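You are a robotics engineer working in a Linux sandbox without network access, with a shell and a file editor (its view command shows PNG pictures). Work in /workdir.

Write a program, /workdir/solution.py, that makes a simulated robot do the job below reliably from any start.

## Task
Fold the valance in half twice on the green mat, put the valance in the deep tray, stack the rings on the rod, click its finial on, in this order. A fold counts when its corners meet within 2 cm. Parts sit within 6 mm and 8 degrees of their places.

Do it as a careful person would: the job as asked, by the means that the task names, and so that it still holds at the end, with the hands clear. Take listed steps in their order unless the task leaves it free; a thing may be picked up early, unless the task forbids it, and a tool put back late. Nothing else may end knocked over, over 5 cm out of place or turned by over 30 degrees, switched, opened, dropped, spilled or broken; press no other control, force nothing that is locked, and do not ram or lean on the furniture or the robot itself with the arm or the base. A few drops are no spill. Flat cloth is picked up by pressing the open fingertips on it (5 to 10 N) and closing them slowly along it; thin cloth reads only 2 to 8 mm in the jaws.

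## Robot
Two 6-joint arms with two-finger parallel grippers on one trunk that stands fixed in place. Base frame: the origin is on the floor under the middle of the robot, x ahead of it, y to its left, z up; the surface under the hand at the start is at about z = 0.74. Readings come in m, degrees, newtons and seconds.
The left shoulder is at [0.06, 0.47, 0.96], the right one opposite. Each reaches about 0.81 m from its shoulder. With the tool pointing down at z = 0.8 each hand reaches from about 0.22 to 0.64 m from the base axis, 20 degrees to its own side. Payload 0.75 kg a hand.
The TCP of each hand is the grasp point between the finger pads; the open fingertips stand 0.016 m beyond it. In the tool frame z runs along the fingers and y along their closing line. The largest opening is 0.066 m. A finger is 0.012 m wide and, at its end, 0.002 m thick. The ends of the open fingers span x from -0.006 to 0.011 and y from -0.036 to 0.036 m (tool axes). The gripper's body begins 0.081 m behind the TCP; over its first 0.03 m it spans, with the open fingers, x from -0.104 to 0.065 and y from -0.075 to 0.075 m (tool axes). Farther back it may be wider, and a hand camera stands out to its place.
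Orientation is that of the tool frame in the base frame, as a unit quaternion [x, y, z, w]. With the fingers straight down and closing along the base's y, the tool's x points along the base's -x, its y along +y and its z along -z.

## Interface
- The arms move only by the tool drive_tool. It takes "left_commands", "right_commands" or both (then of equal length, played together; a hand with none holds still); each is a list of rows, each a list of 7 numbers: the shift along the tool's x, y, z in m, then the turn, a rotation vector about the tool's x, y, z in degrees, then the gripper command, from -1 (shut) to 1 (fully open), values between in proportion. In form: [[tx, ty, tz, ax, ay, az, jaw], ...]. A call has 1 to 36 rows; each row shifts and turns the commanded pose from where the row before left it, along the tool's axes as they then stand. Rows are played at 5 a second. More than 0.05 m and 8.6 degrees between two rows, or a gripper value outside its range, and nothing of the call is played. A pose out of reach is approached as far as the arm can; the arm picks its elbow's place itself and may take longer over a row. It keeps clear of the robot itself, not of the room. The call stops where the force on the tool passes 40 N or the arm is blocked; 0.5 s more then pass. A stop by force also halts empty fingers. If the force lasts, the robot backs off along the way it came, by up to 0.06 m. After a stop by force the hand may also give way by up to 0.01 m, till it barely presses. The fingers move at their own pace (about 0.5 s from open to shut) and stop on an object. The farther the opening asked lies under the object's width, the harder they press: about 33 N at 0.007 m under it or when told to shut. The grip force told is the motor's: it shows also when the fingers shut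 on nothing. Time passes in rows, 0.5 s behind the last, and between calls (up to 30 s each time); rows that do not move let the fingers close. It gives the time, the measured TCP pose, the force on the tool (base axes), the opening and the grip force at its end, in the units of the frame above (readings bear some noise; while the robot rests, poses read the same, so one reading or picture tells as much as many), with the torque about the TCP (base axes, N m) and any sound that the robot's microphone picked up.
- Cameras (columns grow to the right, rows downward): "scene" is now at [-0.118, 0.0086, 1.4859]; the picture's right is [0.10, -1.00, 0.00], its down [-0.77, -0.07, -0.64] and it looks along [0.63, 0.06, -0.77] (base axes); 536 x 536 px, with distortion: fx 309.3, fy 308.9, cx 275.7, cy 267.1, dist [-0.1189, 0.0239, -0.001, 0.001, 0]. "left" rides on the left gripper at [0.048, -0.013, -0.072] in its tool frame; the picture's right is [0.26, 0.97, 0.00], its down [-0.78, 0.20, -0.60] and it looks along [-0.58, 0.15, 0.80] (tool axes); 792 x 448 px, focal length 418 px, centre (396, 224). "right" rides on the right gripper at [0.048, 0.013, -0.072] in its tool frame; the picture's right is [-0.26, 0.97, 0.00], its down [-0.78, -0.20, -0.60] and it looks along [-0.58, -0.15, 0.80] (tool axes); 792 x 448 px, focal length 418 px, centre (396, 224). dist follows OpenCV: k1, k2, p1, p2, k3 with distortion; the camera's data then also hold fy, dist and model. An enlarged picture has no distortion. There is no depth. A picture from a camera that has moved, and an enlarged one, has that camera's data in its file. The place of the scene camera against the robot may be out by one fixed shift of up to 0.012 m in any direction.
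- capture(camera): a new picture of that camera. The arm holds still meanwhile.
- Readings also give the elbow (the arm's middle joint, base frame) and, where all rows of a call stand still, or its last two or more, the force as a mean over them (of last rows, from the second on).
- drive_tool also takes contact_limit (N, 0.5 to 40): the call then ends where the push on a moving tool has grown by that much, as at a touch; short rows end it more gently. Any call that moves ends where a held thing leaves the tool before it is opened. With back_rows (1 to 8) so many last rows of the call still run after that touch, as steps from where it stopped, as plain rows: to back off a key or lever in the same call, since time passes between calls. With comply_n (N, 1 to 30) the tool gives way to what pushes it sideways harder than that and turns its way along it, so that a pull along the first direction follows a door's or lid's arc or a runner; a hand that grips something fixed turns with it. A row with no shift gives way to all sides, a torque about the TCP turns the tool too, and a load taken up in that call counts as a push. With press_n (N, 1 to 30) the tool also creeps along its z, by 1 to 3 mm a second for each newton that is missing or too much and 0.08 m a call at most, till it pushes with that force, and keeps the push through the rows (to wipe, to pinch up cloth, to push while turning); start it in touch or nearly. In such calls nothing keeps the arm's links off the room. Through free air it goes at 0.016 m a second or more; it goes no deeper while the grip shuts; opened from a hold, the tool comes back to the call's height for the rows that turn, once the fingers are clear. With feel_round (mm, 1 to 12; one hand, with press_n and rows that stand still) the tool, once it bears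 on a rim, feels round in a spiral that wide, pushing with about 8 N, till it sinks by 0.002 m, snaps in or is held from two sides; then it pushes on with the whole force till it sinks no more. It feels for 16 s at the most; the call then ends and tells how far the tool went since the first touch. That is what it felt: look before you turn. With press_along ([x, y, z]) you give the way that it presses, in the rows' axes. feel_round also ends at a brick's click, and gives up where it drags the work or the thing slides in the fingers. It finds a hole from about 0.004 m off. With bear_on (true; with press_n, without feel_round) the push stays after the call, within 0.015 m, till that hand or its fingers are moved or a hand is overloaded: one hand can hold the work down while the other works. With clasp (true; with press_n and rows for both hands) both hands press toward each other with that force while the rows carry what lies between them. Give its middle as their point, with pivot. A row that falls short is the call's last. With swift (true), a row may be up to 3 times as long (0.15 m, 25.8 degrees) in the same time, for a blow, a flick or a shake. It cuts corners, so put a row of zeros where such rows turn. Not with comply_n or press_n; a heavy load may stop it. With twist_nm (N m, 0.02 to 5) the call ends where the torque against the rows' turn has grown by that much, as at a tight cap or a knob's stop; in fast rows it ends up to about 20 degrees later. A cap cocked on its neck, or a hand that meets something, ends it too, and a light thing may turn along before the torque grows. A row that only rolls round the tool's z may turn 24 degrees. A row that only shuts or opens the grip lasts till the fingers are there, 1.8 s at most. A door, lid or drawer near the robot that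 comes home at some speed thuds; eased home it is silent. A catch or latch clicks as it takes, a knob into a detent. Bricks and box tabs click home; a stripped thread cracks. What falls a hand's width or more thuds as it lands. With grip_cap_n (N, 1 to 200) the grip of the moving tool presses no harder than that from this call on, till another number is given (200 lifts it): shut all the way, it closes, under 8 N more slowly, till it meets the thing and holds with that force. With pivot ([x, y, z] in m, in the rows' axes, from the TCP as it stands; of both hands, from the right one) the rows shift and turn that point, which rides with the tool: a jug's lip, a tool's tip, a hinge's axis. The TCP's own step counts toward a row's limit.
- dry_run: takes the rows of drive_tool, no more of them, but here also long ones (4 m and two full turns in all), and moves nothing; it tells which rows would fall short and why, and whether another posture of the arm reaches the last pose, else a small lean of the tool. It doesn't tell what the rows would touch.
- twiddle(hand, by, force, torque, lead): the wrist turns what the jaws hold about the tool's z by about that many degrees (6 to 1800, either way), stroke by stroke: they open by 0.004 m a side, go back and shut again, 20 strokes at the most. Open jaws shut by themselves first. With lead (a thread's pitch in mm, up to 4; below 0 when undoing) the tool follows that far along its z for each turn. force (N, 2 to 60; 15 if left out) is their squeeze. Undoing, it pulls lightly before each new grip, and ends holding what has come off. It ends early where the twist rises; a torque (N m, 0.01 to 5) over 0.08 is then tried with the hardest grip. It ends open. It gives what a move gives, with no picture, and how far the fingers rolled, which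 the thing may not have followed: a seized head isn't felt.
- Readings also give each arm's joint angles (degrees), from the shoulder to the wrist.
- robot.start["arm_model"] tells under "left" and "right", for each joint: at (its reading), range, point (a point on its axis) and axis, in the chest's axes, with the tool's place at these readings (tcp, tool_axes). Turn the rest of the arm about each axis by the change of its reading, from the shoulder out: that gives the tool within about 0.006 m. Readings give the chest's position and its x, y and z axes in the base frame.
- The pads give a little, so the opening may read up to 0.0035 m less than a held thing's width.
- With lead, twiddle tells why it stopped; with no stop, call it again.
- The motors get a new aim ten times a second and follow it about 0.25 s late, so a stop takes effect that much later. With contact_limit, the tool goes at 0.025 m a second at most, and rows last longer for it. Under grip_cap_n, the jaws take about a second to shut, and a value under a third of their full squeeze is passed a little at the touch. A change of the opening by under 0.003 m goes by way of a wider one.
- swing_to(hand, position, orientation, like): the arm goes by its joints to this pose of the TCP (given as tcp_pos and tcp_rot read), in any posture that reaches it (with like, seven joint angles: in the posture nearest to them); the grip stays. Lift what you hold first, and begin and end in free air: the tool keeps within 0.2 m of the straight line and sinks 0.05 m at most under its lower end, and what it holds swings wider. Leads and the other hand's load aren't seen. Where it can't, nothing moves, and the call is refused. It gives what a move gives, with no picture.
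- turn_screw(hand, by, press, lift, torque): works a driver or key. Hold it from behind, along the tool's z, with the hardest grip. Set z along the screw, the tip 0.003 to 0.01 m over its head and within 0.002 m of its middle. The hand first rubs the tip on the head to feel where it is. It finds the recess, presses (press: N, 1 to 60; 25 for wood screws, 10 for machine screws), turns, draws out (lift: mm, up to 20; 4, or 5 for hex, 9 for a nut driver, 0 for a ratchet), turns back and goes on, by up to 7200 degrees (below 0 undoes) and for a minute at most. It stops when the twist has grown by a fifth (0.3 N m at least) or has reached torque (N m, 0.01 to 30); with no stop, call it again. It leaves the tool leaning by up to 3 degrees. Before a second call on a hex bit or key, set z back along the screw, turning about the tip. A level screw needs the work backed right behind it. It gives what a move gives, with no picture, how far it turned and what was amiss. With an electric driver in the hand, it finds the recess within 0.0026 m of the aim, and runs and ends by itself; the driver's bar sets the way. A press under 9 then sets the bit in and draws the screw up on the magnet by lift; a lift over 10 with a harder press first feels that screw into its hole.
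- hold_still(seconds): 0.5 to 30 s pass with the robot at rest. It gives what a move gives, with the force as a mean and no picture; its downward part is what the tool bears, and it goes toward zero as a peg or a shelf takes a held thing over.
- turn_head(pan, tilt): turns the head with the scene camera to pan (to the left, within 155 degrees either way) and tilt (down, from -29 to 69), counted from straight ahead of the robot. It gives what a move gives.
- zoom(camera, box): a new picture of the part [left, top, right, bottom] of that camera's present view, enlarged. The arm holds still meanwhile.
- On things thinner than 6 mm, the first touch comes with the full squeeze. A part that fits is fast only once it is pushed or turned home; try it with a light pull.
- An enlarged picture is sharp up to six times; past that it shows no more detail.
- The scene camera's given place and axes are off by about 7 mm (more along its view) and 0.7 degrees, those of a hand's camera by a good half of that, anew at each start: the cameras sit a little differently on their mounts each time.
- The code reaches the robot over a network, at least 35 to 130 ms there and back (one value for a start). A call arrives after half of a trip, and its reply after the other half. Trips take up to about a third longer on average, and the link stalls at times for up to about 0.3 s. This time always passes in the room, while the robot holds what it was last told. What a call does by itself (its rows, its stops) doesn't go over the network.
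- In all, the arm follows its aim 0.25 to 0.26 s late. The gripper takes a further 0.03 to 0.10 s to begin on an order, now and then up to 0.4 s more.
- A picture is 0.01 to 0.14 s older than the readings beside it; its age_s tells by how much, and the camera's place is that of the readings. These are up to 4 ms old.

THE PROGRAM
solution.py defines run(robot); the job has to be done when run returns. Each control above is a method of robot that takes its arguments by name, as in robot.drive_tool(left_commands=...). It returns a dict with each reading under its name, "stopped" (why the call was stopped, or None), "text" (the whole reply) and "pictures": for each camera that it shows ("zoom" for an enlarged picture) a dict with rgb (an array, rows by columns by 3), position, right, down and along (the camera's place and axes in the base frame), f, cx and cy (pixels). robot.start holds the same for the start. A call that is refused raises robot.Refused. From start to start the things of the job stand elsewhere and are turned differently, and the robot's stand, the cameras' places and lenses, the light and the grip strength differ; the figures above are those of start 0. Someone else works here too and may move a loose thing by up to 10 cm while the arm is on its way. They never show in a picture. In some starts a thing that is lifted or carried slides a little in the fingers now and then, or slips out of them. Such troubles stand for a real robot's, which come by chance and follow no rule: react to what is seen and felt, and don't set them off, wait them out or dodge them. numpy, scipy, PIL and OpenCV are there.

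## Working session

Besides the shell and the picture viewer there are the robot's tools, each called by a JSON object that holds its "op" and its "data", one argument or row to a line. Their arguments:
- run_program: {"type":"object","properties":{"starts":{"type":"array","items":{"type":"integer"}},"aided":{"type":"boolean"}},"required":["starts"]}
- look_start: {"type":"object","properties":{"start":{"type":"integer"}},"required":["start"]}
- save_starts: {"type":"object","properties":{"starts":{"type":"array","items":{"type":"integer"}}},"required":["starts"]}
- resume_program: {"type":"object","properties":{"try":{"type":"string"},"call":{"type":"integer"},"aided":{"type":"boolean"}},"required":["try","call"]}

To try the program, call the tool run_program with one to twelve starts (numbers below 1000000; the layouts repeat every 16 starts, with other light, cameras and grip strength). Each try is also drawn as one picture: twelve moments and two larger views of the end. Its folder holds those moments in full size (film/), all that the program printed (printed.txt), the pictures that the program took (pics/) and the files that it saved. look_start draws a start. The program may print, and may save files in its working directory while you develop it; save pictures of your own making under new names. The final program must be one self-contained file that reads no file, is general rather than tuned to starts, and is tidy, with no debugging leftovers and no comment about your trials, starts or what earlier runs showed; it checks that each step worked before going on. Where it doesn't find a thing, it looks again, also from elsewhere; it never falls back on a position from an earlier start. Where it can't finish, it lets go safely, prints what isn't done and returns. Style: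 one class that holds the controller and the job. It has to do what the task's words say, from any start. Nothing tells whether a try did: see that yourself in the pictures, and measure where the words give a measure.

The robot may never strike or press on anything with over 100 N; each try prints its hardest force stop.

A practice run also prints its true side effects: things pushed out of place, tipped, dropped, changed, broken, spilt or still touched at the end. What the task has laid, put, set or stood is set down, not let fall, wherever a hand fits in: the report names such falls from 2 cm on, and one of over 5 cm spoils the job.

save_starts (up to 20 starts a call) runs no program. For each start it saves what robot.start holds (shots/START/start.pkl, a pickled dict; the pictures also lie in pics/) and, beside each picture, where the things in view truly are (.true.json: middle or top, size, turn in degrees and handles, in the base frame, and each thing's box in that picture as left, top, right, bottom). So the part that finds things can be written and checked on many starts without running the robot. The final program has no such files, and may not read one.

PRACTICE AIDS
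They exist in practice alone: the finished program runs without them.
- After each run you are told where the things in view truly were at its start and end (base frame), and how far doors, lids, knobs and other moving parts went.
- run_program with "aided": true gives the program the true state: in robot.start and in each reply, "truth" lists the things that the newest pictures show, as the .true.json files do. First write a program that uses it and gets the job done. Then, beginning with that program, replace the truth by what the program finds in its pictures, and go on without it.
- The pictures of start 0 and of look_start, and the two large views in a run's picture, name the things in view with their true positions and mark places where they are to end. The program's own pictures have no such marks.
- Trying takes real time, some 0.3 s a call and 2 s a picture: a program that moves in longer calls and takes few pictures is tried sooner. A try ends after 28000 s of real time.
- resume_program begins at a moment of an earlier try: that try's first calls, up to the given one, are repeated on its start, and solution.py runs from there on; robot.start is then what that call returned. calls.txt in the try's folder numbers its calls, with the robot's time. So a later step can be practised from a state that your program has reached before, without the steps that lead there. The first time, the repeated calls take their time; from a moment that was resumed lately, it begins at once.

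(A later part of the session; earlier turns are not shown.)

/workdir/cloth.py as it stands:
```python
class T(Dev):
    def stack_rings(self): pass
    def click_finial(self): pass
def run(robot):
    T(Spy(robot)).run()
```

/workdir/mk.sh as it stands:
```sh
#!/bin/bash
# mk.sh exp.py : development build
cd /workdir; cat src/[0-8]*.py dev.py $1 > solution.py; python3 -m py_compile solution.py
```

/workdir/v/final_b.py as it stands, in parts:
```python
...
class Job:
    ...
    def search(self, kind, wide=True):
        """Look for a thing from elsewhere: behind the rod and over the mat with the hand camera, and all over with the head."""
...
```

View /workdir/runs/118_start454/film.png

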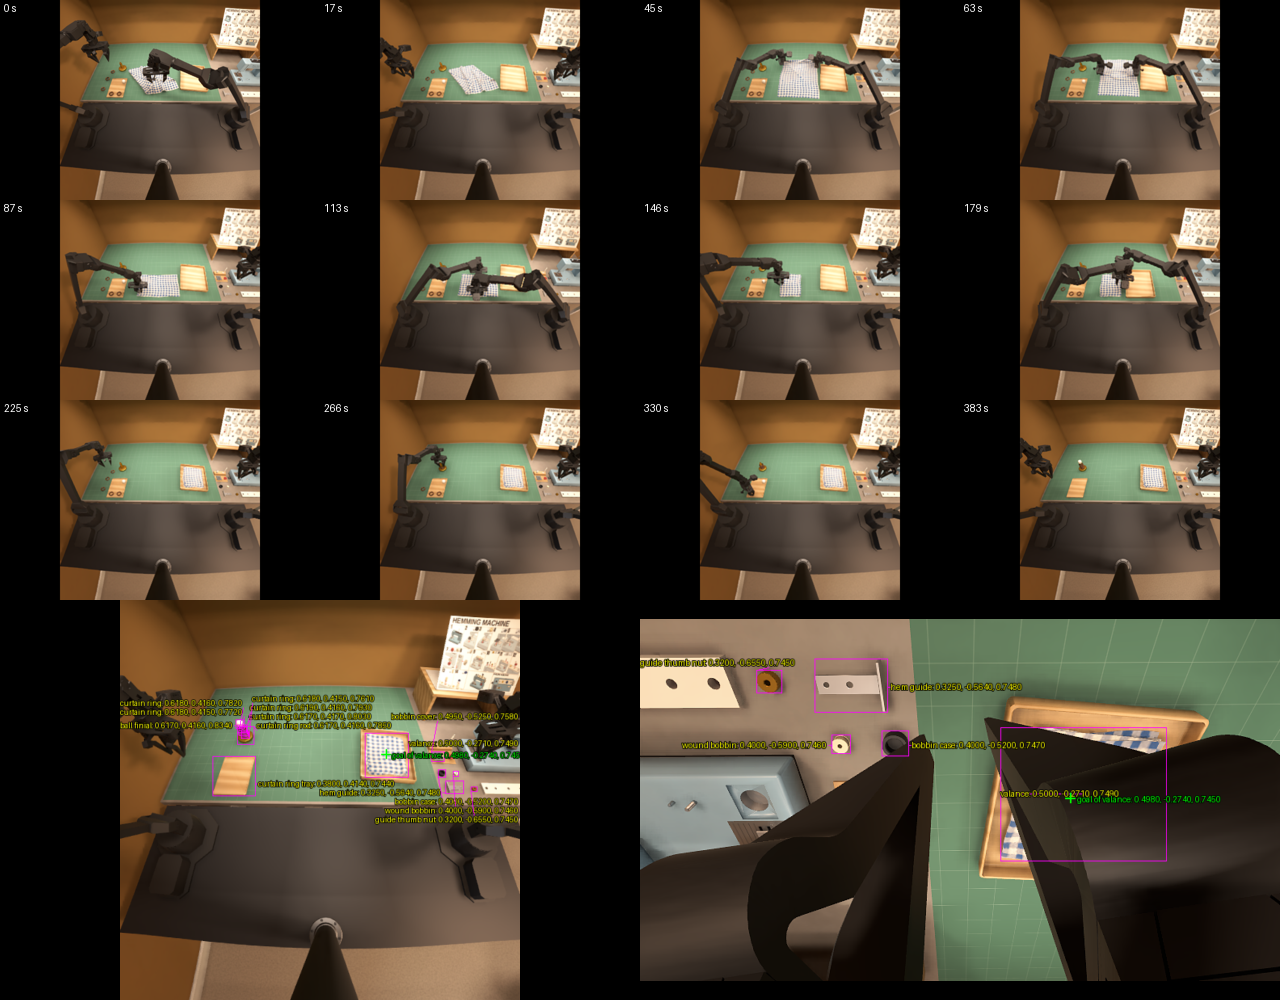

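```bash
cd /workdir; cat src/70_rings.py
```

```text
    # ------------------------------------------------------------------ rings and finial

    def survey(self):
        """Park the left hand and note the rod, the rings on it, the small tray, the wall and the loose parts."""
        self.park("left")
        centre = np.array([0.48, 0.42])
        view = self.scene_view(self.at(centre, 0), 0.65)
        rod = self.find(view, "rod", centre, 0.3, pixel=0.001)
        if rod is None:
            rod = self.search("rod")
        if rod is None:
            raise Failed("the rod is not to be seen")
        self.rod = rod
        self.ring_tray = self.find_tray(view, "ring tray", np.array([0.36, 0.36]))
        rgb, places = self.top_view(view, (0.5, 0.6), 0.4, pixel=0.002)
        self.wall = places[0, np.argmax(self.is_mat(rgb).mean(axis=0) > 0.3), 1] + 0.012
        self.count_rings()
        view = self.without(view, "rod", self.at(self.rod, 0))
        self.loose = [(kind, place) for kind in PARTS for score, place, _ in self.locate(view, kind, centre, 0.3, 0.002, pixel=0.001)
                      if score > LIKE_ENOUGH[kind] and place[1] < self.wall - 0.02]

    def count_rings(self):
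        """Count the rings on the rod: each shows a little more brown beside the shaft than the one under it."""
        view = self.scene_view(self.at(self.rod, 0.04), 0.2)
        likeness = self.likeness("ring", view["rgb"], 0.0004)[0]
        for _ in range(2):
            rod = self.find(view, "rod", self.rod, 0.008)
            self.rod = self.rod if rod is None else rod
            covered = self.silhouette(view, self.shape("rod")[2:], self.at(self.rod, 0))
            for self.stacked in range(7):
                ring = self.silhouette(view, self.shape("ring"), self.at(self.rod, BASE_HEIGHT + self.stacked * RING_HEIGHT))
                if likeness[ring > covered].sum() <= 0:
                    break
                covered |= ring

    def search(self, kind, wide=True):
        """Look for a thing from elsewhere: behind the rod and over the mat with the hand camera, and all over with the head."""
        spots = [] if kind == "rod" else [(self.rod + (0.09, 0.02), -60)]
        if wide:
            spots += [((x, y), -20) for x in (0.33, 0.52, 0.7) for y in (0.48, 0.28, 0.08)]
        for spot, yaw in spots:
            pose = self.downward(self.at(spot, 0), yaw) @ self.pose((0.09, 0, -0.16))
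            pose[0, 3] = max(pose[0, 3], 0.26)
            self.move({"left": self.reachable("left", pose)}, speed=0.25, rest=1)
            view = self.hand_view("left")
            if kind != "rod":
                view = self.without(view, "rod", self.at(self.rod, 0))
            for score, place, _ in self.locate(view, kind, np.array(spot), 0.12, pixel=0.001):
                if score > LIKE_ENOUGH[kind] + 0.15 and not self.given_up(place):
                    return place
        return None

    def given_up(self, place):
        return sum(np.linalg.norm(place - other) < 0.015 for other in self.misses) >= 3

    def in_ring_tray(self, places):
        """How far places lie inside the small tray's outer edge."""
        if self.ring_tray is None:
            return np.full(np.shape(places)[:-1], -1.0)
        centre, yaw = self.ring_tray
        return (RING_TRAY[:2] / 2 - np.abs((places - centre) @ self.turn(np.radians(yaw) * UP)[:2, :2])).min(axis=-1)

    def floor_at(self, place):
        """Height of what a part at this place lies on."""
        return TRAY_FLOOR * (self.in_ring_tray(place) > 0)

    def rim_room(self, pose, gap, place):
        """How far the fingertips stay from the small tray's rim, on the side of the part at place."""
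        tips = np.array([(x, y * (gap / 2 + 0.002), 0, 1) for x in (-0.006, 0.006) for y in (-1, 1)]) @ pose.T
        if tips[:, 2].min() > MAT_Z + RING_TRAY[2] + 0.001:
            return 1.0
        inside = self.in_ring_tray(tips[:, :2])
        return inside.min() - TRAY_RIM if self.floor_at(place) else -inside.max()

    def crowding(self, pose, gap, place):
        """How close the left hand comes, at this pose, to all but the part at place."""
        fingers = [(x * (0.006 + 0.2 * up), y * (gap / 2 + 0.003 + 0.4 * up), -up)
                   for up in np.arange(0, 0.1, 0.01) for x in (-1, 0, 1) for y in (-1, 1)]
        body = [(x, y, -0.097) for x in np.linspace(-0.107, 0.062, 10) for y in np.linspace(-0.075, 0.075, 9)]
        camera = [(x, y, -0.078) for x in (0.035, 0.06) for y in (-0.035, -0.013, 0.01)]
        points = np.array(fingers + body + camera) @ pose[:3, :3].T + pose[:3, 3] - MAT_Z * UP
        posts = [(*self.rod, BASE_RADIUS, BASE_HEIGHT), (*self.rod, SHAFT_RADIUS, PEG_TOP)]
        posts += [(*other, PARTS[kind][0], 2 * PARTS[kind][1] + self.floor_at(other))
                  for kind, other in self.loose if np.linalg.norm(other - place) > 0.025]
        posts = np.array(posts)[:, None]
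        room = np.maximum(np.linalg.norm(points[:, :2] - posts[..., :2], axis=2) - posts[..., 2], points[:, 2] - posts[..., 3])
        cost = 10 * max(0.016 - min(room.min(), self.wall - points[:, 1].max()), 0)
        cost += 10 * max(0.178 - points[points[:, 2] < 0.13, 0].min(initial=1), 0)
        return cost + 3 * np.clip(0.005 - self.rim_room(pose, gap, place), 0, 0.007)

    def grasp_pose(self, kind, place, yaw, lean):
        """The pose that has the part's widest girth between the pads and the fingertips just off the floor."""
        middle, clearance = PARTS[kind][1:]
        pose = self.downward(self.at(place, self.floor_at(place) + middle), yaw, lean)
        return self.shifted(pose, (middle - clearance - 0.005 * np.linalg.norm(pose[:2, 2])) / -pose[2, 2] * pose[:3, 2])

    def hover_pose(self, grasp):
        """A pose above all things from which the hand camera has the place of a grasp between the fingers."""
        hover = grasp @ self.pose((0.04, 0, -0.11))
        hover[2, 3] = MAT_Z + PEG_TOP + 0.025
        return hover

    def choose_grasp(self, kind, place, gap):
        """The yaw and lean that keep the hand clear of other things and let it reach both the part and the rod."""
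        upright = self.downward(self.at(self.rod, PEG_TOP + 0.012), self.bearing("left", self.rod))
        needed = self.apart(upright, self.reachable("left", upright))[1]
        choices = []
        for yaw in range(-110, 111, 10):
            for lean in (-10, -5, 0, 3, 6, 10, 15, 20, 25, 30, 35):
                grasp = self.grasp_pose(kind, place, yaw, lean)
                poses = [self.hover_pose(grasp), self.shifted(grasp, 0.03 * UP), grasp]
                if max(self.wrist_span("left", pose) for pose in poses) <= REACH:
                    cost = sum(self.crowding(pose, gap, place) for pose in poses[::2])
                    cost += 0.00005 * abs(yaw - self.bearing("left", place)) + 0.00003 * (lean - needed) ** 2
                    choices.append((cost + (0.003 if kind == "finial" else 0.0005) * max(needed - lean, 0), yaw, lean, poses))
        for _, yaw, lean, poses in sorted(choices, key=lambda choice: choice[0])[:25]:
            if self.can_reach("left", poses):
                return yaw, lean
        return None

    def holds(self, kind):
        return abs(self.state["left_finger_gap"] - 2 * PARTS[kind][0] + 0.001) < 0.005

    def nudge(self, grasp, shift):
        """Put the shut fingertips into a ring and slide it along."""
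        path = [self.shifted(grasp, np.r_[part * shift, height]) for part, height in ((0, 0.1), (0, 0.03), (0, 0.001), (1, 0.001))]
        self.move({"left": [self.reachable("left", pose) for pose in path[:2]]}, speed=0.15, gap=0.002)
        self.move({"left": [self.reachable("left", pose) for pose in path[2:]]}, speed=0.04, rest=1)
        self.move({"left": [self.reachable("left", self.shifted(grasp, np.r_[0.85 * shift, height])) for height in (0.001, 0.1)]},
                  speed=0.15)

    def pick_up(self, kind, place):
        """Take a part with the left hand.  Gives the hand's pose there and the place of the part's foot in the hand, or None."""
        gap = 2 * PARTS[kind][0] + 0.012
        angles = self.choose_grasp(kind, place, gap)
        self.note(kind, place*1000, angles)
        if angles is None:
            return None
        self.move({"left": self.hover_pose(self.grasp_pose(kind, place, *angles))}, speed=0.25, gap=gap, rest=1)
        view = self.without(self.hand_view("left"), "rod", self.at(self.rod, 0))
        self.dbh(kind, view, place)
        place = self.find(view, kind, place, 0.02, self.floor_at(place))
        if place is None:
            self.note('not there'); self.snap('nothere',size=0,hands=['left'])
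            return None
        grasp = self.grasp_pose(kind, place, *angles)
        if kind == "ring" and self.floor_at(place) and self.rim_room(grasp, gap, place) < 0.001:
            self.note('nudge')
            self.nudge(grasp, 0.032 * self.unit(self.ring_tray[0] - place))
            return None
        above = self.reachable("left", self.shifted(grasp, 0.1 * UP))
        self.move({"left": [above, self.shifted(grasp, 0.03 * UP)]}, speed=0.15)
        self.move({"left": grasp}, speed=0.05, rest=1)
        self.settle(["left"], 0.0015, 1)
        for cap in (12, 200):
            self.grip(["left"], 0.0, grip_cap_n=cap)
        taken, held = self.where("left"), self.holds(kind)
        if not held:
            self.st('missed',['left'])
            self.grip(["left"], gap)
        self.move({"left": [self.shifted(grasp, 0.03 * UP), above]}, speed=0.15)
        self.anchor("left")
        foot = self.at(place, self.floor_at(place))
        return (grasp, np.linalg.inv(taken) @ self.pose(foot, self.turn(np.radians(angles[0]) * UP))) if held else None

    def over_rod(self, held, height, back=0.0):
        """The hand's pose that holds a part upright with its foot at this height on the rod's axis, or short of it."""
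        frame = self.pose(self.at(self.rod, height), self.turn(np.radians(self.bearing("left", self.rod)) * UP))
        frame = frame @ self.pose((-back, 0, 0))
        for lean in np.radians(np.arange(30)):
            pose = frame @ self.pose(axes=self.turn((0, -lean, 0))) @ np.linalg.inv(held)
            if self.wrist_span("left", pose) <= REACH:
                break
        return pose

    def take_aim(self, kind, held):
        """Look from just short of the rod at both it and the part.  Gives the part's place in the hand, or None."""
        self.move({"left": self.over_rod(held, PEG_TOP + 0.02, 0.08 if kind == "ring" else 0.14)}, rest=1)
        view = self.hand_view("left")
        hand = view["pose"] @ np.linalg.inv(self.mounted(view["mount"], self.errors["left"])) @ self.pose(TIP)
        foot = (hand @ held)[:3, 3]
        ray, matches = self.unit(foot - view["pose"][:3, 3]), []
        for slide in np.arange(-0.005, 0.0091, 0.001):
            near = foot + slide * ray
            matches += [(score - 4 * abs(slide), np.r_[place, near[2]])
                        for score, place, _ in self.locate(view, kind, near, 0.01, near[2] - MAT_Z, pixel=0.0003)]
        score, foot = max(matches, key=lambda match: match[0], default=(0, None))
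        self.note(np.array([m[0] for m in matches])*100)
        if score < LIKE_ENOUGH[kind] or not self.holds(kind):
            return None
        rod = self.find(self.without(view, kind, foot), "rod", self.rod, 0.015)
        self.dbg(kind, view, hand, held, foot, rod)
        if rod is None:
            return None
        self.rod = rod
        return self.pose((np.linalg.inv(hand) @ np.r_[foot, 1])[:3], held[:3, :3])

    def put_back(self):
        """Set what the left hand holds down where it was taken."""
        (kind, grasp), self.carried = self.carried, None
        if self.state["left_finger_gap"] < 0.003:
            return
        self.move({"left": [self.reachable("left", self.shifted(grasp, 0.11 * UP)), self.shifted(grasp, 0.03 * UP)]})
        self.move({"left": self.shifted(grasp, 0.001 * UP)}, speed=0.05, rest=1)
        self.grip(["left"], 2 * PARTS[kind][0] + 0.012, 2)
        self.move({"left": self.reachable("left", self.shifted(grasp, 0.11 * UP))}, speed=0.15)

    def bring(self, kind, place):
        """Fetch a part and hold it just over the rod's peg.  Gives its pose in the hand, or None."""
        self.misses.append(place)
        taken = self.pick_up(kind, place)
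        if taken is None:
            return None
        self.carried, held = (kind, taken[0]), taken[1]
        for _ in range(3):
            aimed = self.take_aim(kind, held)
            if aimed is not None:
                self.move({"left": [self.over_rod(aimed, PEG_TOP + lift) for lift in (0.015, 0.003)]}, speed=0.1)
                self.settle(["left"], 0.0007)
            if not self.holds(kind):
                break
            if aimed is not None:
                return aimed
            self.survey()
        self.put_back()
        return None

    def leave_rod(self, kind, held):
        self.carried = None
        self.grip(["left"], 2 * PARTS[kind][0] + 0.014, 2)
        self.move({"left": [self.over_rod(held, height) for height in (SHAFT_TOP, PEG_TOP + 0.035)]}, speed=0.15)

    def stack_rings(self):
        expected = 0
        for _ in range(20):
            self.survey()
            rings = [place for kind, place in self.loose if kind == "ring" and not self.given_up(place)]
            expected = max(expected, self.stacked + len(rings))
            self.note('rings', self.stacked, len(rings))
            place = max(rings, key=lambda ring: ring[0]) if rings else self.search("ring", wide=self.stacked < expected)
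            if place is None:
                break
            held = self.bring("ring", place)
            if held is not None:
                heights = SHAFT_TOP - 0.008, BASE_HEIGHT + self.stacked * RING_HEIGHT + 0.001
                self.move({"left": [self.over_rod(held, height) for height in heights]}, speed=0.05, rest=1)
                self.st('ring down',['left'])
                self.leave_rod("ring", held)
        if self.stacked < expected or not expected:
            raise Failed(f"only {self.stacked} rings are on the rod")

    def finial_is_on(self):
        self.park("left")
        view = self.scene_view(self.at(self.rod, SHAFT_TOP), 0.2)
        return self.find(view, "finial", self.rod, 0.005, SHAFT_TOP) is not None

    def find_peg(self, held):
        """Lower the finial over the peg, trying round about while it stands on it.  Gives its place in the hand, or None."""
        for x, y in ((0, 0), (3, 0), (-3, 0), (0, 3), (0, -3), (6, 0), (-6, 0)):
            tried = held @ self.pose((x / 1000, y / 1000, 0))
            self.move({"left": self.over_rod(tried, PEG_TOP + 0.003)}, speed=0.05)
            self.settle(["left"], 0.0007)
            self.move({"left": self.over_rod(tried, SHAFT_TOP + 0.003)}, speed=0.02, rest=1)
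            self.st(f'peg {x} {y} foot {((self.where("left") @ held)[2, 3]-MAT_Z)*1000:.1f}',['left'])
            if (self.where("left") @ held)[2, 3] < MAT_Z + PEG_TOP - 0.004:
                return tried
            self.move({"left": self.over_rod(tried, PEG_TOP + 0.005)}, speed=0.05)
        return None

    def press_finial(self, held):
        """Press harder and harder till the finial snaps."""
        for depth in (0.008, 0.013, 0.018):
            self.move({"left": self.over_rod(held, SHAFT_TOP - depth)}, speed=0.02, rest=1)
            self.st('press',['left'])
            if any(sound in str(self.state.get("heard")) for sound in ("snap", "click")):
                return True
        return False

    def click_finial(self):
        for _ in range(6):
            self.survey()
            balls = [place for kind, place in self.loose if kind == "finial" and not self.given_up(place)]
            place = balls[0] if balls else self.search("finial")
            if place is None:
                break
            held = self.bring("finial", place)
            if held is None:
                continue
            held = self.find_peg(held)
            if held is None:
                self.put_back()
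                continue
            clicked = self.press_finial(held)
            self.move({"left": self.over_rod(held, SHAFT_TOP - 0.002)}, speed=0.05)
            self.leave_rod("finial", held)
            self.note('clicked', clicked)
            if self.finial_is_on() and clicked:
                return
        raise Failed("the finial is not clicked on")
```

```bash
cd /workdir; cat src/53_locate.py src/50_look.py; grep -l -i 'moved in hand' runs/*/log.txt | wc -l; grep -h -i -E 'lost|dropped|left the tool' runs/0[4-8]*/log.txt | grep -v STOP | cut -c1-120 | sort | uniq -c | sort -rn | head
```

```text
    # ------------------------------------------------------------------ finding solid things

    @staticmethod
    def lathe(profile, angles=range(0, 360, 10)):
        """Points of a (radius, height) profile turned about the vertical."""
        return np.array([(radius * np.cos(angle), radius * np.sin(angle), height)
                         for radius, height in profile for angle in np.radians(angles)])

    def shape(self, kind):
        """A thing as convex parts, with the origin under its middle."""
        arc = np.radians(np.arange(-90, 270, 30))
        if kind == "ring":
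            section = np.c_[RING_RADIUS - 0.0038 + 0.0038 * np.cos(arc), RING_HEIGHT / 2 * (1 + np.sin(arc))]
            return [self.lathe(section, (start, start + 15)) for start in range(0, 360, 15)]
        if kind == "rod":
            stack = [(RING_RADIUS, BASE_HEIGHT), (RING_RADIUS, BASE_HEIGHT + (self.stacked - 0.3) * RING_HEIGHT)]
            return [self.lathe(profile) for profile in (
                [(BASE_RADIUS, 0), (BASE_RADIUS, BASE_HEIGHT - 0.001)], stack,
                [(SHAFT_RADIUS, 0), (SHAFT_RADIUS, SHAFT_TOP - 0.005), (0.0085, SHAFT_TOP)], [(0.004, 0), (0.004, PEG_TOP)])]
        if kind == "finial":
            return [self.lathe(FINIAL)]
        size = DEEP_TRAY if kind == "deep tray" else RING_TRAY
        return [size * [(x, y, z) for x in (-0.5, 0.5) for y in (-0.5, 0.5) for z in (0, 1)]]

    def likeness(self, kind, rgb, pixel):
        """How much each pixel looks like the thing, from -1 to 1; the dark fingers and the picture's margin say nothing."""
        red, green, blue = self.colours(rgb)
        if kind == "ring":
            browner = ndimage.white_tophat(1.5 * red - 2.5 * green, int(0.05 / pixel))
            likeness = np.min([red - green - 0.42, browner - 0.62, blue - green + 0.75], axis=0) / 0.12
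        elif kind == "finial":
            likeness = np.maximum(np.min([red - green - 0.22, blue - green + 0.1, blue + 0.45], axis=0), blue - 0.6) / 0.07
        elif kind == "rod":
            likeness = (np.hypot(red - green, blue - green) - 0.3) / 0.15
        else:
            likeness = (np.minimum(red - green, red - blue) - 0.28) / 0.15
        hidden = cv2.dilate(((red < -0.55) & (red - green > 0.2)).astype(np.uint8), self.disc(2))
        return np.clip(likeness, -1, 1) * (1 - hidden), 1.0 - hidden.astype(np.float32)

    def edges(self, rgb):
        """Strength and doubled direction of the edges in a picture, as two channels."""
        red, green, blue = self.colours(rgb)
        slopes = [cv2.Sobel(part, -1, 0, 1) + 1j * cv2.Sobel(part, -1, 1, 0)
                  for part in (2 * (red - green), 2 * (blue - green), green)]
        field = sum(slope ** 2 for slope in slopes)
        field /= (np.sqrt(np.abs(field)) + 0.1) * (np.sqrt(np.abs(field)) + 0.6)
        return np.dstack([field.real, field.imag]).astype(np.float32)

    def depth_map(self, view, parts, foot, level, pixel):
        """How many pixels each lies inside the outline that the parts, standing at foot, show in a top view at this level."""
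        eye, outlines = view["pose"][:3, 3], []
        for part in parts:
            rays = part + foot - eye
            outlines.append((foot - eye - rays * (MAT_Z + level - eye[2]) / rays[:, 2:])[:, 1::-1] / pixel)
        half = int(np.abs(np.vstack(outlines)).max()) + 8
        inside = np.zeros((3 * (2 * half + 1),) * 2, np.uint8)
        for outline in outlines:
            cv2.fillConvexPoly(inside, cv2.convexHull(np.int32(np.round(16 * (3 * (outline + half) + 1)))), 1, shift=4)
        depth = (cv2.distanceTransform(inside, cv2.DIST_L2, 5) - cv2.distanceTransform(1 - inside, cv2.DIST_L2, 5)) / 3
        return cv2.resize(depth, (2 * half + 1,) * 2, interpolation=cv2.INTER_AREA)

    def locate(self, view, kind, near, search, floor=0.0, yaws=(0.0,), pixel=0.0005):
        """The places within search of near where the view shows such a thing, as (score, place, yaw), best first."""
        parts = self.shape(kind)
        level = floor + parts[0][:, 2].mean()
        depths = [self.depth_map(view, [part @ self.turn(np.radians(yaw) * UP).T for part in parts],
                                 self.at(near, floor), level, pixel) for yaw in yaws]
        steps, most = int(search / pixel) + 1, max(map(len, depths))
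        depths = [np.pad(depth, (most - len(depth)) // 2, constant_values=-9) for depth in depths]
        rgb, _ = self.top_view(view, near, (most + 2 * steps) * pixel, level, pixel)
        (likeness, seen), edges = self.likeness(kind, rgb, pixel), self.edges(rgb)

        def mean(picture, weights, signs):
            return (cv2.matchTemplate(picture, np.float32(signs), cv2.TM_CCORR)
                    / np.maximum(cv2.matchTemplate(seen, weights, cv2.TM_CCORR), 0.35 * weights.sum()))

        scores = []
        for depth in depths:
            border, line = depth * np.exp(-depth ** 2 / 8), np.exp(-depth ** 2 / 2)
            normal = np.exp(2j * np.arctan2(*np.gradient(depth)[::-1]))
            colour = np.minimum(mean(likeness, np.abs(border), border), mean(likeness, *[np.maximum(border, 0)] * 2) + 0.2)
            outline = mean(edges * seen[..., None], line, np.dstack([line * normal.real, line * normal.imag]))
            scores.append(0.6 * colour + outline)
        best, found = np.max(scores, axis=0), []
        peaks = (best == ndimage.maximum_filter(best, int(0.03 / pixel))) & (best > 0.3)
        for row, column in np.argwhere(peaks[1:-1, 1:-1]) + 1:
            index = np.argmax([score[row, column] for score in scores])
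            lines = scores[index][row - 1:row + 2, column], scores[index][row, column - 1:column + 2]
            fine = [(a - c) / min(2 * (a - 2 * b + c), -1e-6) for a, b, c in lines]
            place = near[:2] - pixel * (np.array([row, column]) - steps + np.clip(fine, -1, 1))
            found.append((best[row, column], place, yaws[index]))
        return sorted(found, key=lambda item: -item[0])

    def silhouette(self, view, parts, foot):
        mask = np.zeros(view["rgb"].shape[:2], np.uint8)
        for part in parts:
            cv2.fillConvexPoly(mask, cv2.convexHull(np.int32(np.round(self.project(view, part + foot)))), 1)
        return mask

    def without(self, view, kind, foot):
        """The view with a thing blacked out."""
        hidden = cv2.dilate(self.silhouette(view, self.shape(kind), foot), self.disc(2))
        return dict(view, rgb=view["rgb"] * (1 - hidden)[..., None])

    def find(self, view, kind, near, search, floor=0.0, pixel=0.0005):
        """The place of the best match that is good enough, or None."""
        found = self.locate(view, kind, near, search, floor, pixel=pixel)
        return found[0][1] if found and found[0][0] > LIKE_ENOUGH[kind] else None

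    def find_tray(self, view, kind, near):
        """A tray's middle and the direction of its long side in degrees, or None."""
        found = self.locate(view, kind, near, 0.2, yaws=np.arange(-90, 90, 3), pixel=0.003)
        if found and found[0][0] > LIKE_ENOUGH[kind]:
            found = self.locate(view, kind, found[0][1], 0.01, yaws=found[0][2] + np.arange(-3, 3.1, 0.5), pixel=0.001) + found
            return found[0][1:]
        return None

    # ------------------------------------------------------------------ looking

    def hand_view(self, hand, learn=True):
        """A picture of a hand's camera with its true pose; the grid in it improves the arm's model."""
        picture = self.robot.capture(camera=hand)["pictures"][hand]
        read, told = self.reading(hand), self.camera_pose(picture)
        mount, joints = np.linalg.inv(read) @ told, self.joints(hand, read)
        guess = self.arm_error(joints, self.errors[hand]) @ read @ self.mounted(mount, self.errors[hand])
        view = dict(picture, rgb=self.balanced(hand, picture["rgb"]), mount=mount, pose=guess)
        seen = self.fit_grid([view], guess, rough=len(self.sightings[hand]) < 2)
        if seen is not None:
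            view["pose"] = seen
            if learn:
                self.sightings[hand].append((read, joints, mount, seen))
                self.fit_arm(hand)
        return view

    def scene_view(self, centre, size):
        """An enlarged picture of the scene camera that is about size wide at centre."""
        head = self.head
        local = (centre - head["pose"][:3, 3]) @ head["pose"][:3, :3]
        lens = np.array([[head["f"], 0, head["cx"]], [0, head.get("fy", head["f"]), head["cy"]], [0, 0, 1]])
        middle = cv2.projectPoints(local[None], np.zeros(3), np.zeros(3), lens, head.get("dist"))[0].ravel()
        limits = np.array(head["rgb"].shape[1::-1])
        half = np.clip(size / 2 * head["f"] / local[2], limits.min() / 12, limits.min() / 2)
        middle = np.clip(middle, half, limits - half)
        box = [int(round(value)) for value in (*(middle - half), *(middle + half))]
        picture = self.robot.zoom(camera="scene", box=box)["pictures"]["zoom"]
        return dict(picture, rgb=self.balanced("scene", picture["rgb"]), pose=self.camera_pose(picture) @ self.scene_error)

    def top_view(self, view, centre, size, height=0.0, pixel=0.001):
        """The view redrawn from above, and the place on the mat of each of its pixels."""
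        steps = (np.arange(round(size / pixel)) + 0.5) * pixel - size / 2
        places = np.stack(np.meshgrid(centre[0] - steps, centre[1] - steps, indexing="ij"), axis=-1)
        pixels = self.project(view, np.dstack([places, np.full(places.shape[:2], MAT_Z + height)])).astype(np.float32)
        return cv2.remap(view["rgb"], pixels[..., 0], pixels[..., 1], cv2.INTER_LINEAR), places

    def calibrate(self):
        """Show each hand camera the mat from several poses, then set the scene camera right."""
        self.head = dict(self.robot.start["pictures"]["scene"])
        self.head["pose"] = self.camera_pose(self.head)
        views = {hand: [] for hand in HANDS}
        for hand in HANDS:
            self.anchor(hand)
        for x, y, height, yaw, lean in SIGHTS:
            self.move({hand: self.downward(self.at((x, y * side), height), yaw * side, lean)
                       for hand, side in zip(HANDS, (1, -1))}, gap=MAX_GAP, rest=1)
            for hand in HANDS:
                views[hand].append(self.hand_view(hand))
            if min(map(len, self.sightings.values())) >= 5:
                break
        if min(map(len, self.sightings.values())) < 2:
            raise Failed("the hand cameras do not show the mat's grid")
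        for hand in HANDS:
            self.find_tips(hand, views[hand])
            self.fit_arm(hand)
        self.move({hand: self.rest_pose(hand) for hand in HANDS})
        views = []
        for centre, size in (((0.5, 0.3), 0.5), ((0.55, -0.15), 0.5), ((0.35, 0.2), 0.35), ((0.7, 0.1), 0.35), ((0.3, -0.1), 0.35)):
            views.append(self.scene_view(self.at(centre, 0), size))
            seen = self.fit_grid(views, views[0]["pose"], rough=False) if len(views) > 1 else None
            if seen is not None:
                self.scene_error = np.linalg.inv(views[0]["pose"]) @ seen
                return
        raise Failed("the scene camera does not show the mat's grid")

35
```

```bash
cd /workdir; for f in $(grep -l 'moved in hand' runs/*/log.txt); do echo "$(basename $(dirname $f)) aims $(grep -c 'moved in hand' $f) left $(awk '/^rings/{r=1} r&&/left the tool/' $f | wc -l) notthere $(grep -c 'not there' $f) missed $(grep -c '^missed' $f) maxmove $(grep 'moved in hand' $f | python3 -c "
import sys,re
print(max(max(abs(float(x)) for x in re.search(r'hand \[([^\]]*)\]',l)[1].split()) for l in sys.stdin))") $(grep -E '^(DONE|FAILED)' $f)"; done; for r in runs/081* runs/118*; do python3 - $r <<'E'
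import sys
L=[l.split()[3] for l in open(sys.argv[1]+'/calls.txt') if l[0].isdigit()]
i=L.index('dry_run') if 'dry_run' in L else len(L)
print(sys.argv[1][5:].replace('start',''),i,L[i:].count('capture'),L[i:].count('zoom'),L[i:].count('swing_to'),end=' | ')
E
done
```

```text
044_start1 aims 5 left 0 notthere 0 missed 0 maxmove 1.5 
044_start14 aims 6 left 0 notthere 0 missed 0 maxmove 2.9 
044_start26 aims 6 left 0 notthere 0 missed 0 maxmove 2.8 
044_start43 aims 5 left 0 notthere 0 missed 0 maxmove 3.0 
044_start5 aims 5 left 0 notthere 0 missed 0 maxmove 6.4 
044_start7 aims 2 left 0 notthere 9 missed 0 maxmove 1.0 
045_start0 aims 1 left 0 notthere 0 missed 0 maxmove 2.1 
046_start201 aims 7 left 0 notthere 1 missed 0 maxmove 2.7 
046_start205 aims 6 left 0 notthere 0 missed 0 maxmove 2.7 
046_start43 aims 5 left 0 notthere 3 missed 0 maxmove 6.2 
046_start7 aims 2 left 0 notthere 9 missed 0 maxmove 1.3 
047_start1 aims 6 left 0 notthere 0 missed 0 maxmove 1.5 
047_start11 aims 6 left 0 notthere 0 missed 0 maxmove 1.8 
047_start13 aims 6 left 0 notthere 0 missed 0 maxmove 1.1 
047_start7 aims 6 left 0 notthere 0 missed 0 maxmove 2.7 
047_start9 aims 6 left 0 notthere 0 missed 0 maxmove 2.1 
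070_start12 aims 6 left 0 notthere 0 missed 0 maxmove 2.8 DONE
070_start22 aims 6 left 0 notthere 0 missed 0 maxmove 2.1 DONE
070_start23 aims 6 left 0 notthere 0 missed 0 maxmove 2.2 DONE
070_start26 aims 6 left 0 notthere 0 missed 0 maxmove 4.2 DONE
070_start27 aims 6 left 0 notthere 0 missed 0 maxmove 1.9 DONE
070_start29 aims 6 left 1 notthere 0 missed 0 maxmove 2.6 DONE
070_start30 aims 6 left 0 notthere 0 missed 0 maxmove 2.0 DONE
070_start5 aims 6 left 0 notthere 0 missed 0 maxmove 3.9 DONE
070_start8 aims 6 left 1 notthere 0 missed 0 maxmove 4.4 DONE
075_start304 aims 6 left 0 notthere 0 missed 0 maxmove 2.2 DONE
075_start305 aims 6 left 0 notthere 0 missed 1 maxmove 1.8 DONE
075_start307 aims 6 left 0 notthere 0 missed 0 maxmove 3.0 DONE
075_start309 aims 6 left 0 notthere 0 missed 0 maxmove 2.4 DONE
075_start310 aims 6 left 0 notthere 0 missed 0 maxmove 1.7 DONE
075_start311 aims 6 left 0 notthere 0 missed 1 maxmove 1.8 DONE
075_start312 aims 6 left 0 notthere 0 missed 0 maxmove 2.5 DONE
075_start313 aims 6 left 1 notthere 0 missed 0 maxmove 2.2 DONE
075_start314 aims 6 left 0 notthere 0 missed 0 maxmove 2.6 DONE
075_start315 aims 6 left 0 notthere 0 missed 1 maxmove 1.8 DONE
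081_400 130 13 13 0 | 081_401 123 14 15 0 | 081_402 409 0 0 0 | 081_403 134 15 15 1 | 081_404 176 13 13 0 | 081_405 136 13 13 0 | 081_406 155 13 13 0 | 081_407 162 13 13 0 | 081_408 116 13 13 0 | 081_409 141 13 13 0 | 081_410 120 13 13 0 | 081_411 181 0 0 0 | 118_448 116 14 15 0 | 118_449 188 14 15 0 | 118_450 116 14 15 0 | 118_451 130 14 15 0 | 118_452 144 13 13 0 | 118_453 155 13 13 0 | 118_454 123 13 13 0 | 118_455 139 13 13 0 | 118_456 141 13 13 0 | 118_457 137 13 13 0 | 118_458 120 15 15 1 | 118_459 123 13 13 0 | 
```

```bash
cd /workdir; for r in 070_start29 070_start8 075_start313; do echo == $r; awk '/^rings/{r=1} r' runs/$r/log.txt | grep -B3 -A4 'left the tool' | cut -c1-220; done; for r in 075_start305 075_start311; do echo == $r; grep -B3 -A3 '^missed' runs/$r/log.txt | cut -c1-200; done; awk 'NR>120' runs/118_start458/calls.txt | awk '{printf "%s:%s:%s ",$1,$2,substr($4,1,3)}'
```

```text
== 070_start29
rings 3 2
ring [394.6 595.1] (20, 0)
hover ring 1.35 [0.2 0.1]
STOP #223 t=376 l n=5 at [404.6 581.9 102.5] err [-38.3 104.3  -6.3] [ 0.3  0.  16.6] F [0.7, 1.2, 0.2] gap 0.0 26.1  stopped in row 3 (left hand): the held thing left the tool; the commanded pose is now the measured one
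[]
rings 3 2
ring [394.7 595.4] (20, 0)
hover ring 1.35 [0.3 0.4]
== 070_start8
rings 0 5
ring [584.  467.1] (0, 0)
hover ring 1.35 [-0.4 -0.1]
STOP #194 t=344 l n=4 at [584.1 468.5 100.7] err [-1.6  0.1 -0.1] [-0.2  0.2 -0.1] F [-1.2, -0.2, 0.3] gap 0.0 25.5  stopped in row 4 (left hand): the held thing left the tool; the commanded pose is now the measured one
[40.7 42.8 44.9 46.1 47.9 48.3 48.1 47.6 47.3 46.3 45.3 44.8 43.2 43. ]
rings 0 5
ring [585.  466.4] (0, 0)
hover ring 1.34 [0.5 0.2]
== 075_start313
rings 3 2
ring [362.8 572.8] (90, 30)
hover ring 1.33 [-0.5  0. ]
STOP #207 t=326 l n=16 at [410.6 441.5 108.2] err [-34.4 100.9  -4.4] [ 0.   0.4 46.7] F [0.9, -0.3, 0.1] gap 0.0 25.8  stopped in row 11 (left hand): the held thing left the tool; the commanded pose is now the measured 
[]
rings 3 2
ring [387.7 509.3] (10, 0)
hover ring 1.36 [-0.3 -0.2]
== 075_start305
rings 0 5
ring [619.1 284.5] (-20, 6)
hover ring 1.33 [ 0.5 -0.9]
missed #142 t=246 [('l', [621.0, 283.0, 1.0], 1.2, 0.6, 0.0)]
rings 0 5
ring [619.3 365.8] (-10, 0)
hover ring 1.34 [ 0.7 -0.4]
== 075_start311
rings 3 2
ring [399.5 326.8] (-20, 0)
hover ring 1.02 [ 0.1 -0.6]
missed #205 t=331 [('l', [398.0, 326.0, 6.0], -0.3, 0.0, 0.1)]
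rings 3 2
ring [407.4 383.1] (-10, 0)
hover ring 1.05 [ 0.  -0.4]
121:214.2:dry 122:216.6:dri 123:216.7:cap 124:218.5:dri 125:219.9:dri 126:220.7:dri 127:221.9:dri 128:223.2:dri 129:224.6:dri 130:227.2:dri 131:227.2:cap 132:229.9:dri 133:230.7:dri 134:233.3:dri 135:234.9:dri 136:236.5:dri 137:238.7:dri 138:238.8:zoo 139:239.9:zoo 140:240.6:dry 141:242.3:dri 142:242.4:cap 143:244.2:dri 144:245.6:dri 145:246.4:dri 146:247.9:dri 147:248.7:dri 148:250.1:dri 149:251.3:dri 150:251.3:cap 151:253.7:dri 152:254.5:dri 153:255.3:dri 154:256.1:dri 155:258.6:dri 156:259.7:dri 157:261.1:dri 158:263.3:dri 159:263.4:zoo 160:264.3:zoo 161:264.9:dry 162:266.5:dri 163:266.6:cap 164:268.4:dri 165:269.8:dri 166:270.6:dri 167:271.8:dri 168:273.1:dri 169:274.4:dri 170:275.8:dri 171:275.9:cap 172:278.4:dri 173:279.1:dri 174:279.9:dri 175:280.7:dri 176:282.9:dri 177:284.1:dri 178:285.5:dri 179:287.7:dri 180:287.8:zoo 181:289.1:zoo 182:289.9:dry 183:291.5:dri 184:291.6:cap 185:293.5:dri 186:294.9:dri 187:296.5:dri 188:297.3:dri 189:298.8:dri 190:300.6:dri 191:300.6:cap 192:303.2:dri 193:304.0:dri 194:304.8:dri 195:305.6:dri 196:307.6:dri 197:308.8:dri 198:310.0:dri 199:312.2:dri 200:312.2:zoo 201:313.4:zoo 202:314.2:dry 203:316.0:dri 204:316.1:cap 205:317.8:dri 206:319.2:dri 207:320.4:dri 208:321.6:dri 209:323.0:dri 210:325.0:dri 211:325.1:cap 212:327.8:dri 213:328.7:dri 214:329.5:dri 215:330.2:dri 216:332.1:dri 217:333.3:dri 218:334.4:dri 219:336.7:dri 220:336.7:zoo 221:338.0:zoo 222:340.9:dri 223:341.2:cap 224:343.7:dri 225:343.8:zoo 226:344.8:zoo 227:345.6:dry 228:347.7:dri 229:347.8:cap 230:349.8:dri 231:351.2:dri 232:352.0:dri 233:353.2:dri 234:354.5:dri 235:356.6:dri 236:357.4:swi 237:359.2:dri 238:359.3:cap 239:362.0:dri 240:362.0:zoo 241:363.3:zoo 242:364.1:dry 243:366.2:dri 244:366.2:cap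 245:368.3:dri 246:369.7:dri 247:370.5:dri 248:372.1:dri 249:373.0:dri 250:374.4:dri 251:376.2:dri 252:376.2:cap 253:379.5:dri 254:380.2:dri 255:381.0:dri 256:381.9:dri 257:382.8:dri 258:383.6:dri 259:384.4:dri 260:385.2:dri 261:386.6:dri 262:388.0:dri 263:388.8:dri 264:390.8:dri 265:392.0:dri 266:394.2:dri 267:394.2:zoo 
```

```bash
cd /workdir; ./mk.sh cloth.py; python3 - <<'E'
import sys,re,ast,numpy as np
for l in open('/workdir/runs/109_start446/log.txt'):
    m=re.match(r'TRUTH (\w+) (\[\[.*\]\]) top (\S+) open (\S+) gaps (.*)',l)
    if m: c=np.array(ast.literal_eval(m[2])); k=m[1]; g=m[5]
    if l.startswith('top 2'): print(k,c[0,:2],(c[1:]-c[0])[:,:2].tolist(),c[:,2],g,l.strip())
E
ls runs/109_start446/s*pkl; cat zs.py; cat t10.py
```

```text
f2 [266 177] [[7, 5], [1, 9], [11, 5]] [ 1  4  6 12] [9, 12, 10, 16, 7, 9] top 2 [12.  3.] [1.  9.9] [ 5.2 -1. ] [14.3 11.7  6. ] False 0
in [265 -93] [[8, 2], [5, 10], [7, -6]] [ 6  8 10 13] [8, 16, 12, 12, 9, 9] top 2 [ 7.8 13.6] [1.7 8.9] [ 9.1 -1. ] [15.2 12.4  6. ] False 0
in [265 -93] [[8, 2], [5, 10], [8, -1]] [ 6  8 10 13] [8, 12, 12, 11, 9, 6] top 2 [9. 9.] [ 0.8 22. ] [ 8.6 -1. ] [16.5 24.3  7. ] False 1
runs/109_start446/s01_cloth.pkl
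runs/109_start446/s02_cloth.pkl
runs/109_start446/s03_cloth.pkl
runs/109_start446/s04_cloth.pkl
runs/109_start446/s05_cloth.pkl
runs/109_start446/s06_cloth.pkl
runs/109_start446/s07_cloth.pkl
runs/109_start446/s08_cloth.pkl
runs/109_start446/s09_cloth.pkl
runs/109_start446/s10_cloth.pkl
runs/109_start446/s11_cloth.pkl
"""zs.py run H first last : sheet of a run's zoom pictures"""
import sys,glob,cv2,numpy as np,os
H=int(sys.argv[1]); ims=[]
for a in sys.argv[2:]:
    run,lo,hi=a.split(':')
    for f in sorted(glob.glob(f'/workdir/runs/{run}*/pics/*_zoom.png')):
        n=int(os.path.basename(f)[:3])
        if int(lo)<=n<=int(hi):
            im=cv2.resize(cv2.imread(f),(H,H),interpolation=cv2.INTER_AREA); cv2.putText(im,f'{run[-3:]} {n}',(4,14),0,0.5,(0,255,255),1); ims.append(im)
n=1900//H; ims+=[ims[0]*0]*(-len(ims)%n if len(ims)>n else 0)
cv2.imwrite('/workdir/v/t.png',np.vstack([np.hstack(ims[i:i+n]) for i in range(0,len(ims),n)]))
import glob,re,ast,sys,numpy as np
R={}
for run in sum((sorted(glob.glob(f'/workdir/runs/{a}*')) for a in sys.argv[2:]),[]):
    for l in open(run+'/log.txt'):
        m=re.match(r'TRUTH (\w+) (\[\[.*\]\]) top',l)
        if m: k,c=m[1],np.array(ast.literal_eval(m[2]),float)
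        if l.startswith('top 2'):
            v=[np.array(x.split(),float) for x in re.findall(r'\[([^\]]*)\]',l)]
            d=lambda a,b:np.linalg.norm(c[a]-c[b])
            abc=max(d(0,1),d(0,2),d(1,2)); dd=max(d(3,0),d(3,1),d(3,2))
            R.setdefault(k,[]).append((v[3][0]-dd,v[3][1]-abc))
            if k==sys.argv[1]: print(run[-3:],'est D,near,left',v[0].round(),v[1].round(),v[2].round(),'loose %.0f/%.0f notch %.0f/%.0f'%(v[3][0],dd,v[3][1],abc),'touch',v[3][2],l.split()[-2][0],'| true',(c[1:]-c[0])[:,:2].astype(int).tolist())
for k in R: print(k,np.median(R[k],0),np.std(R[k],0))
```

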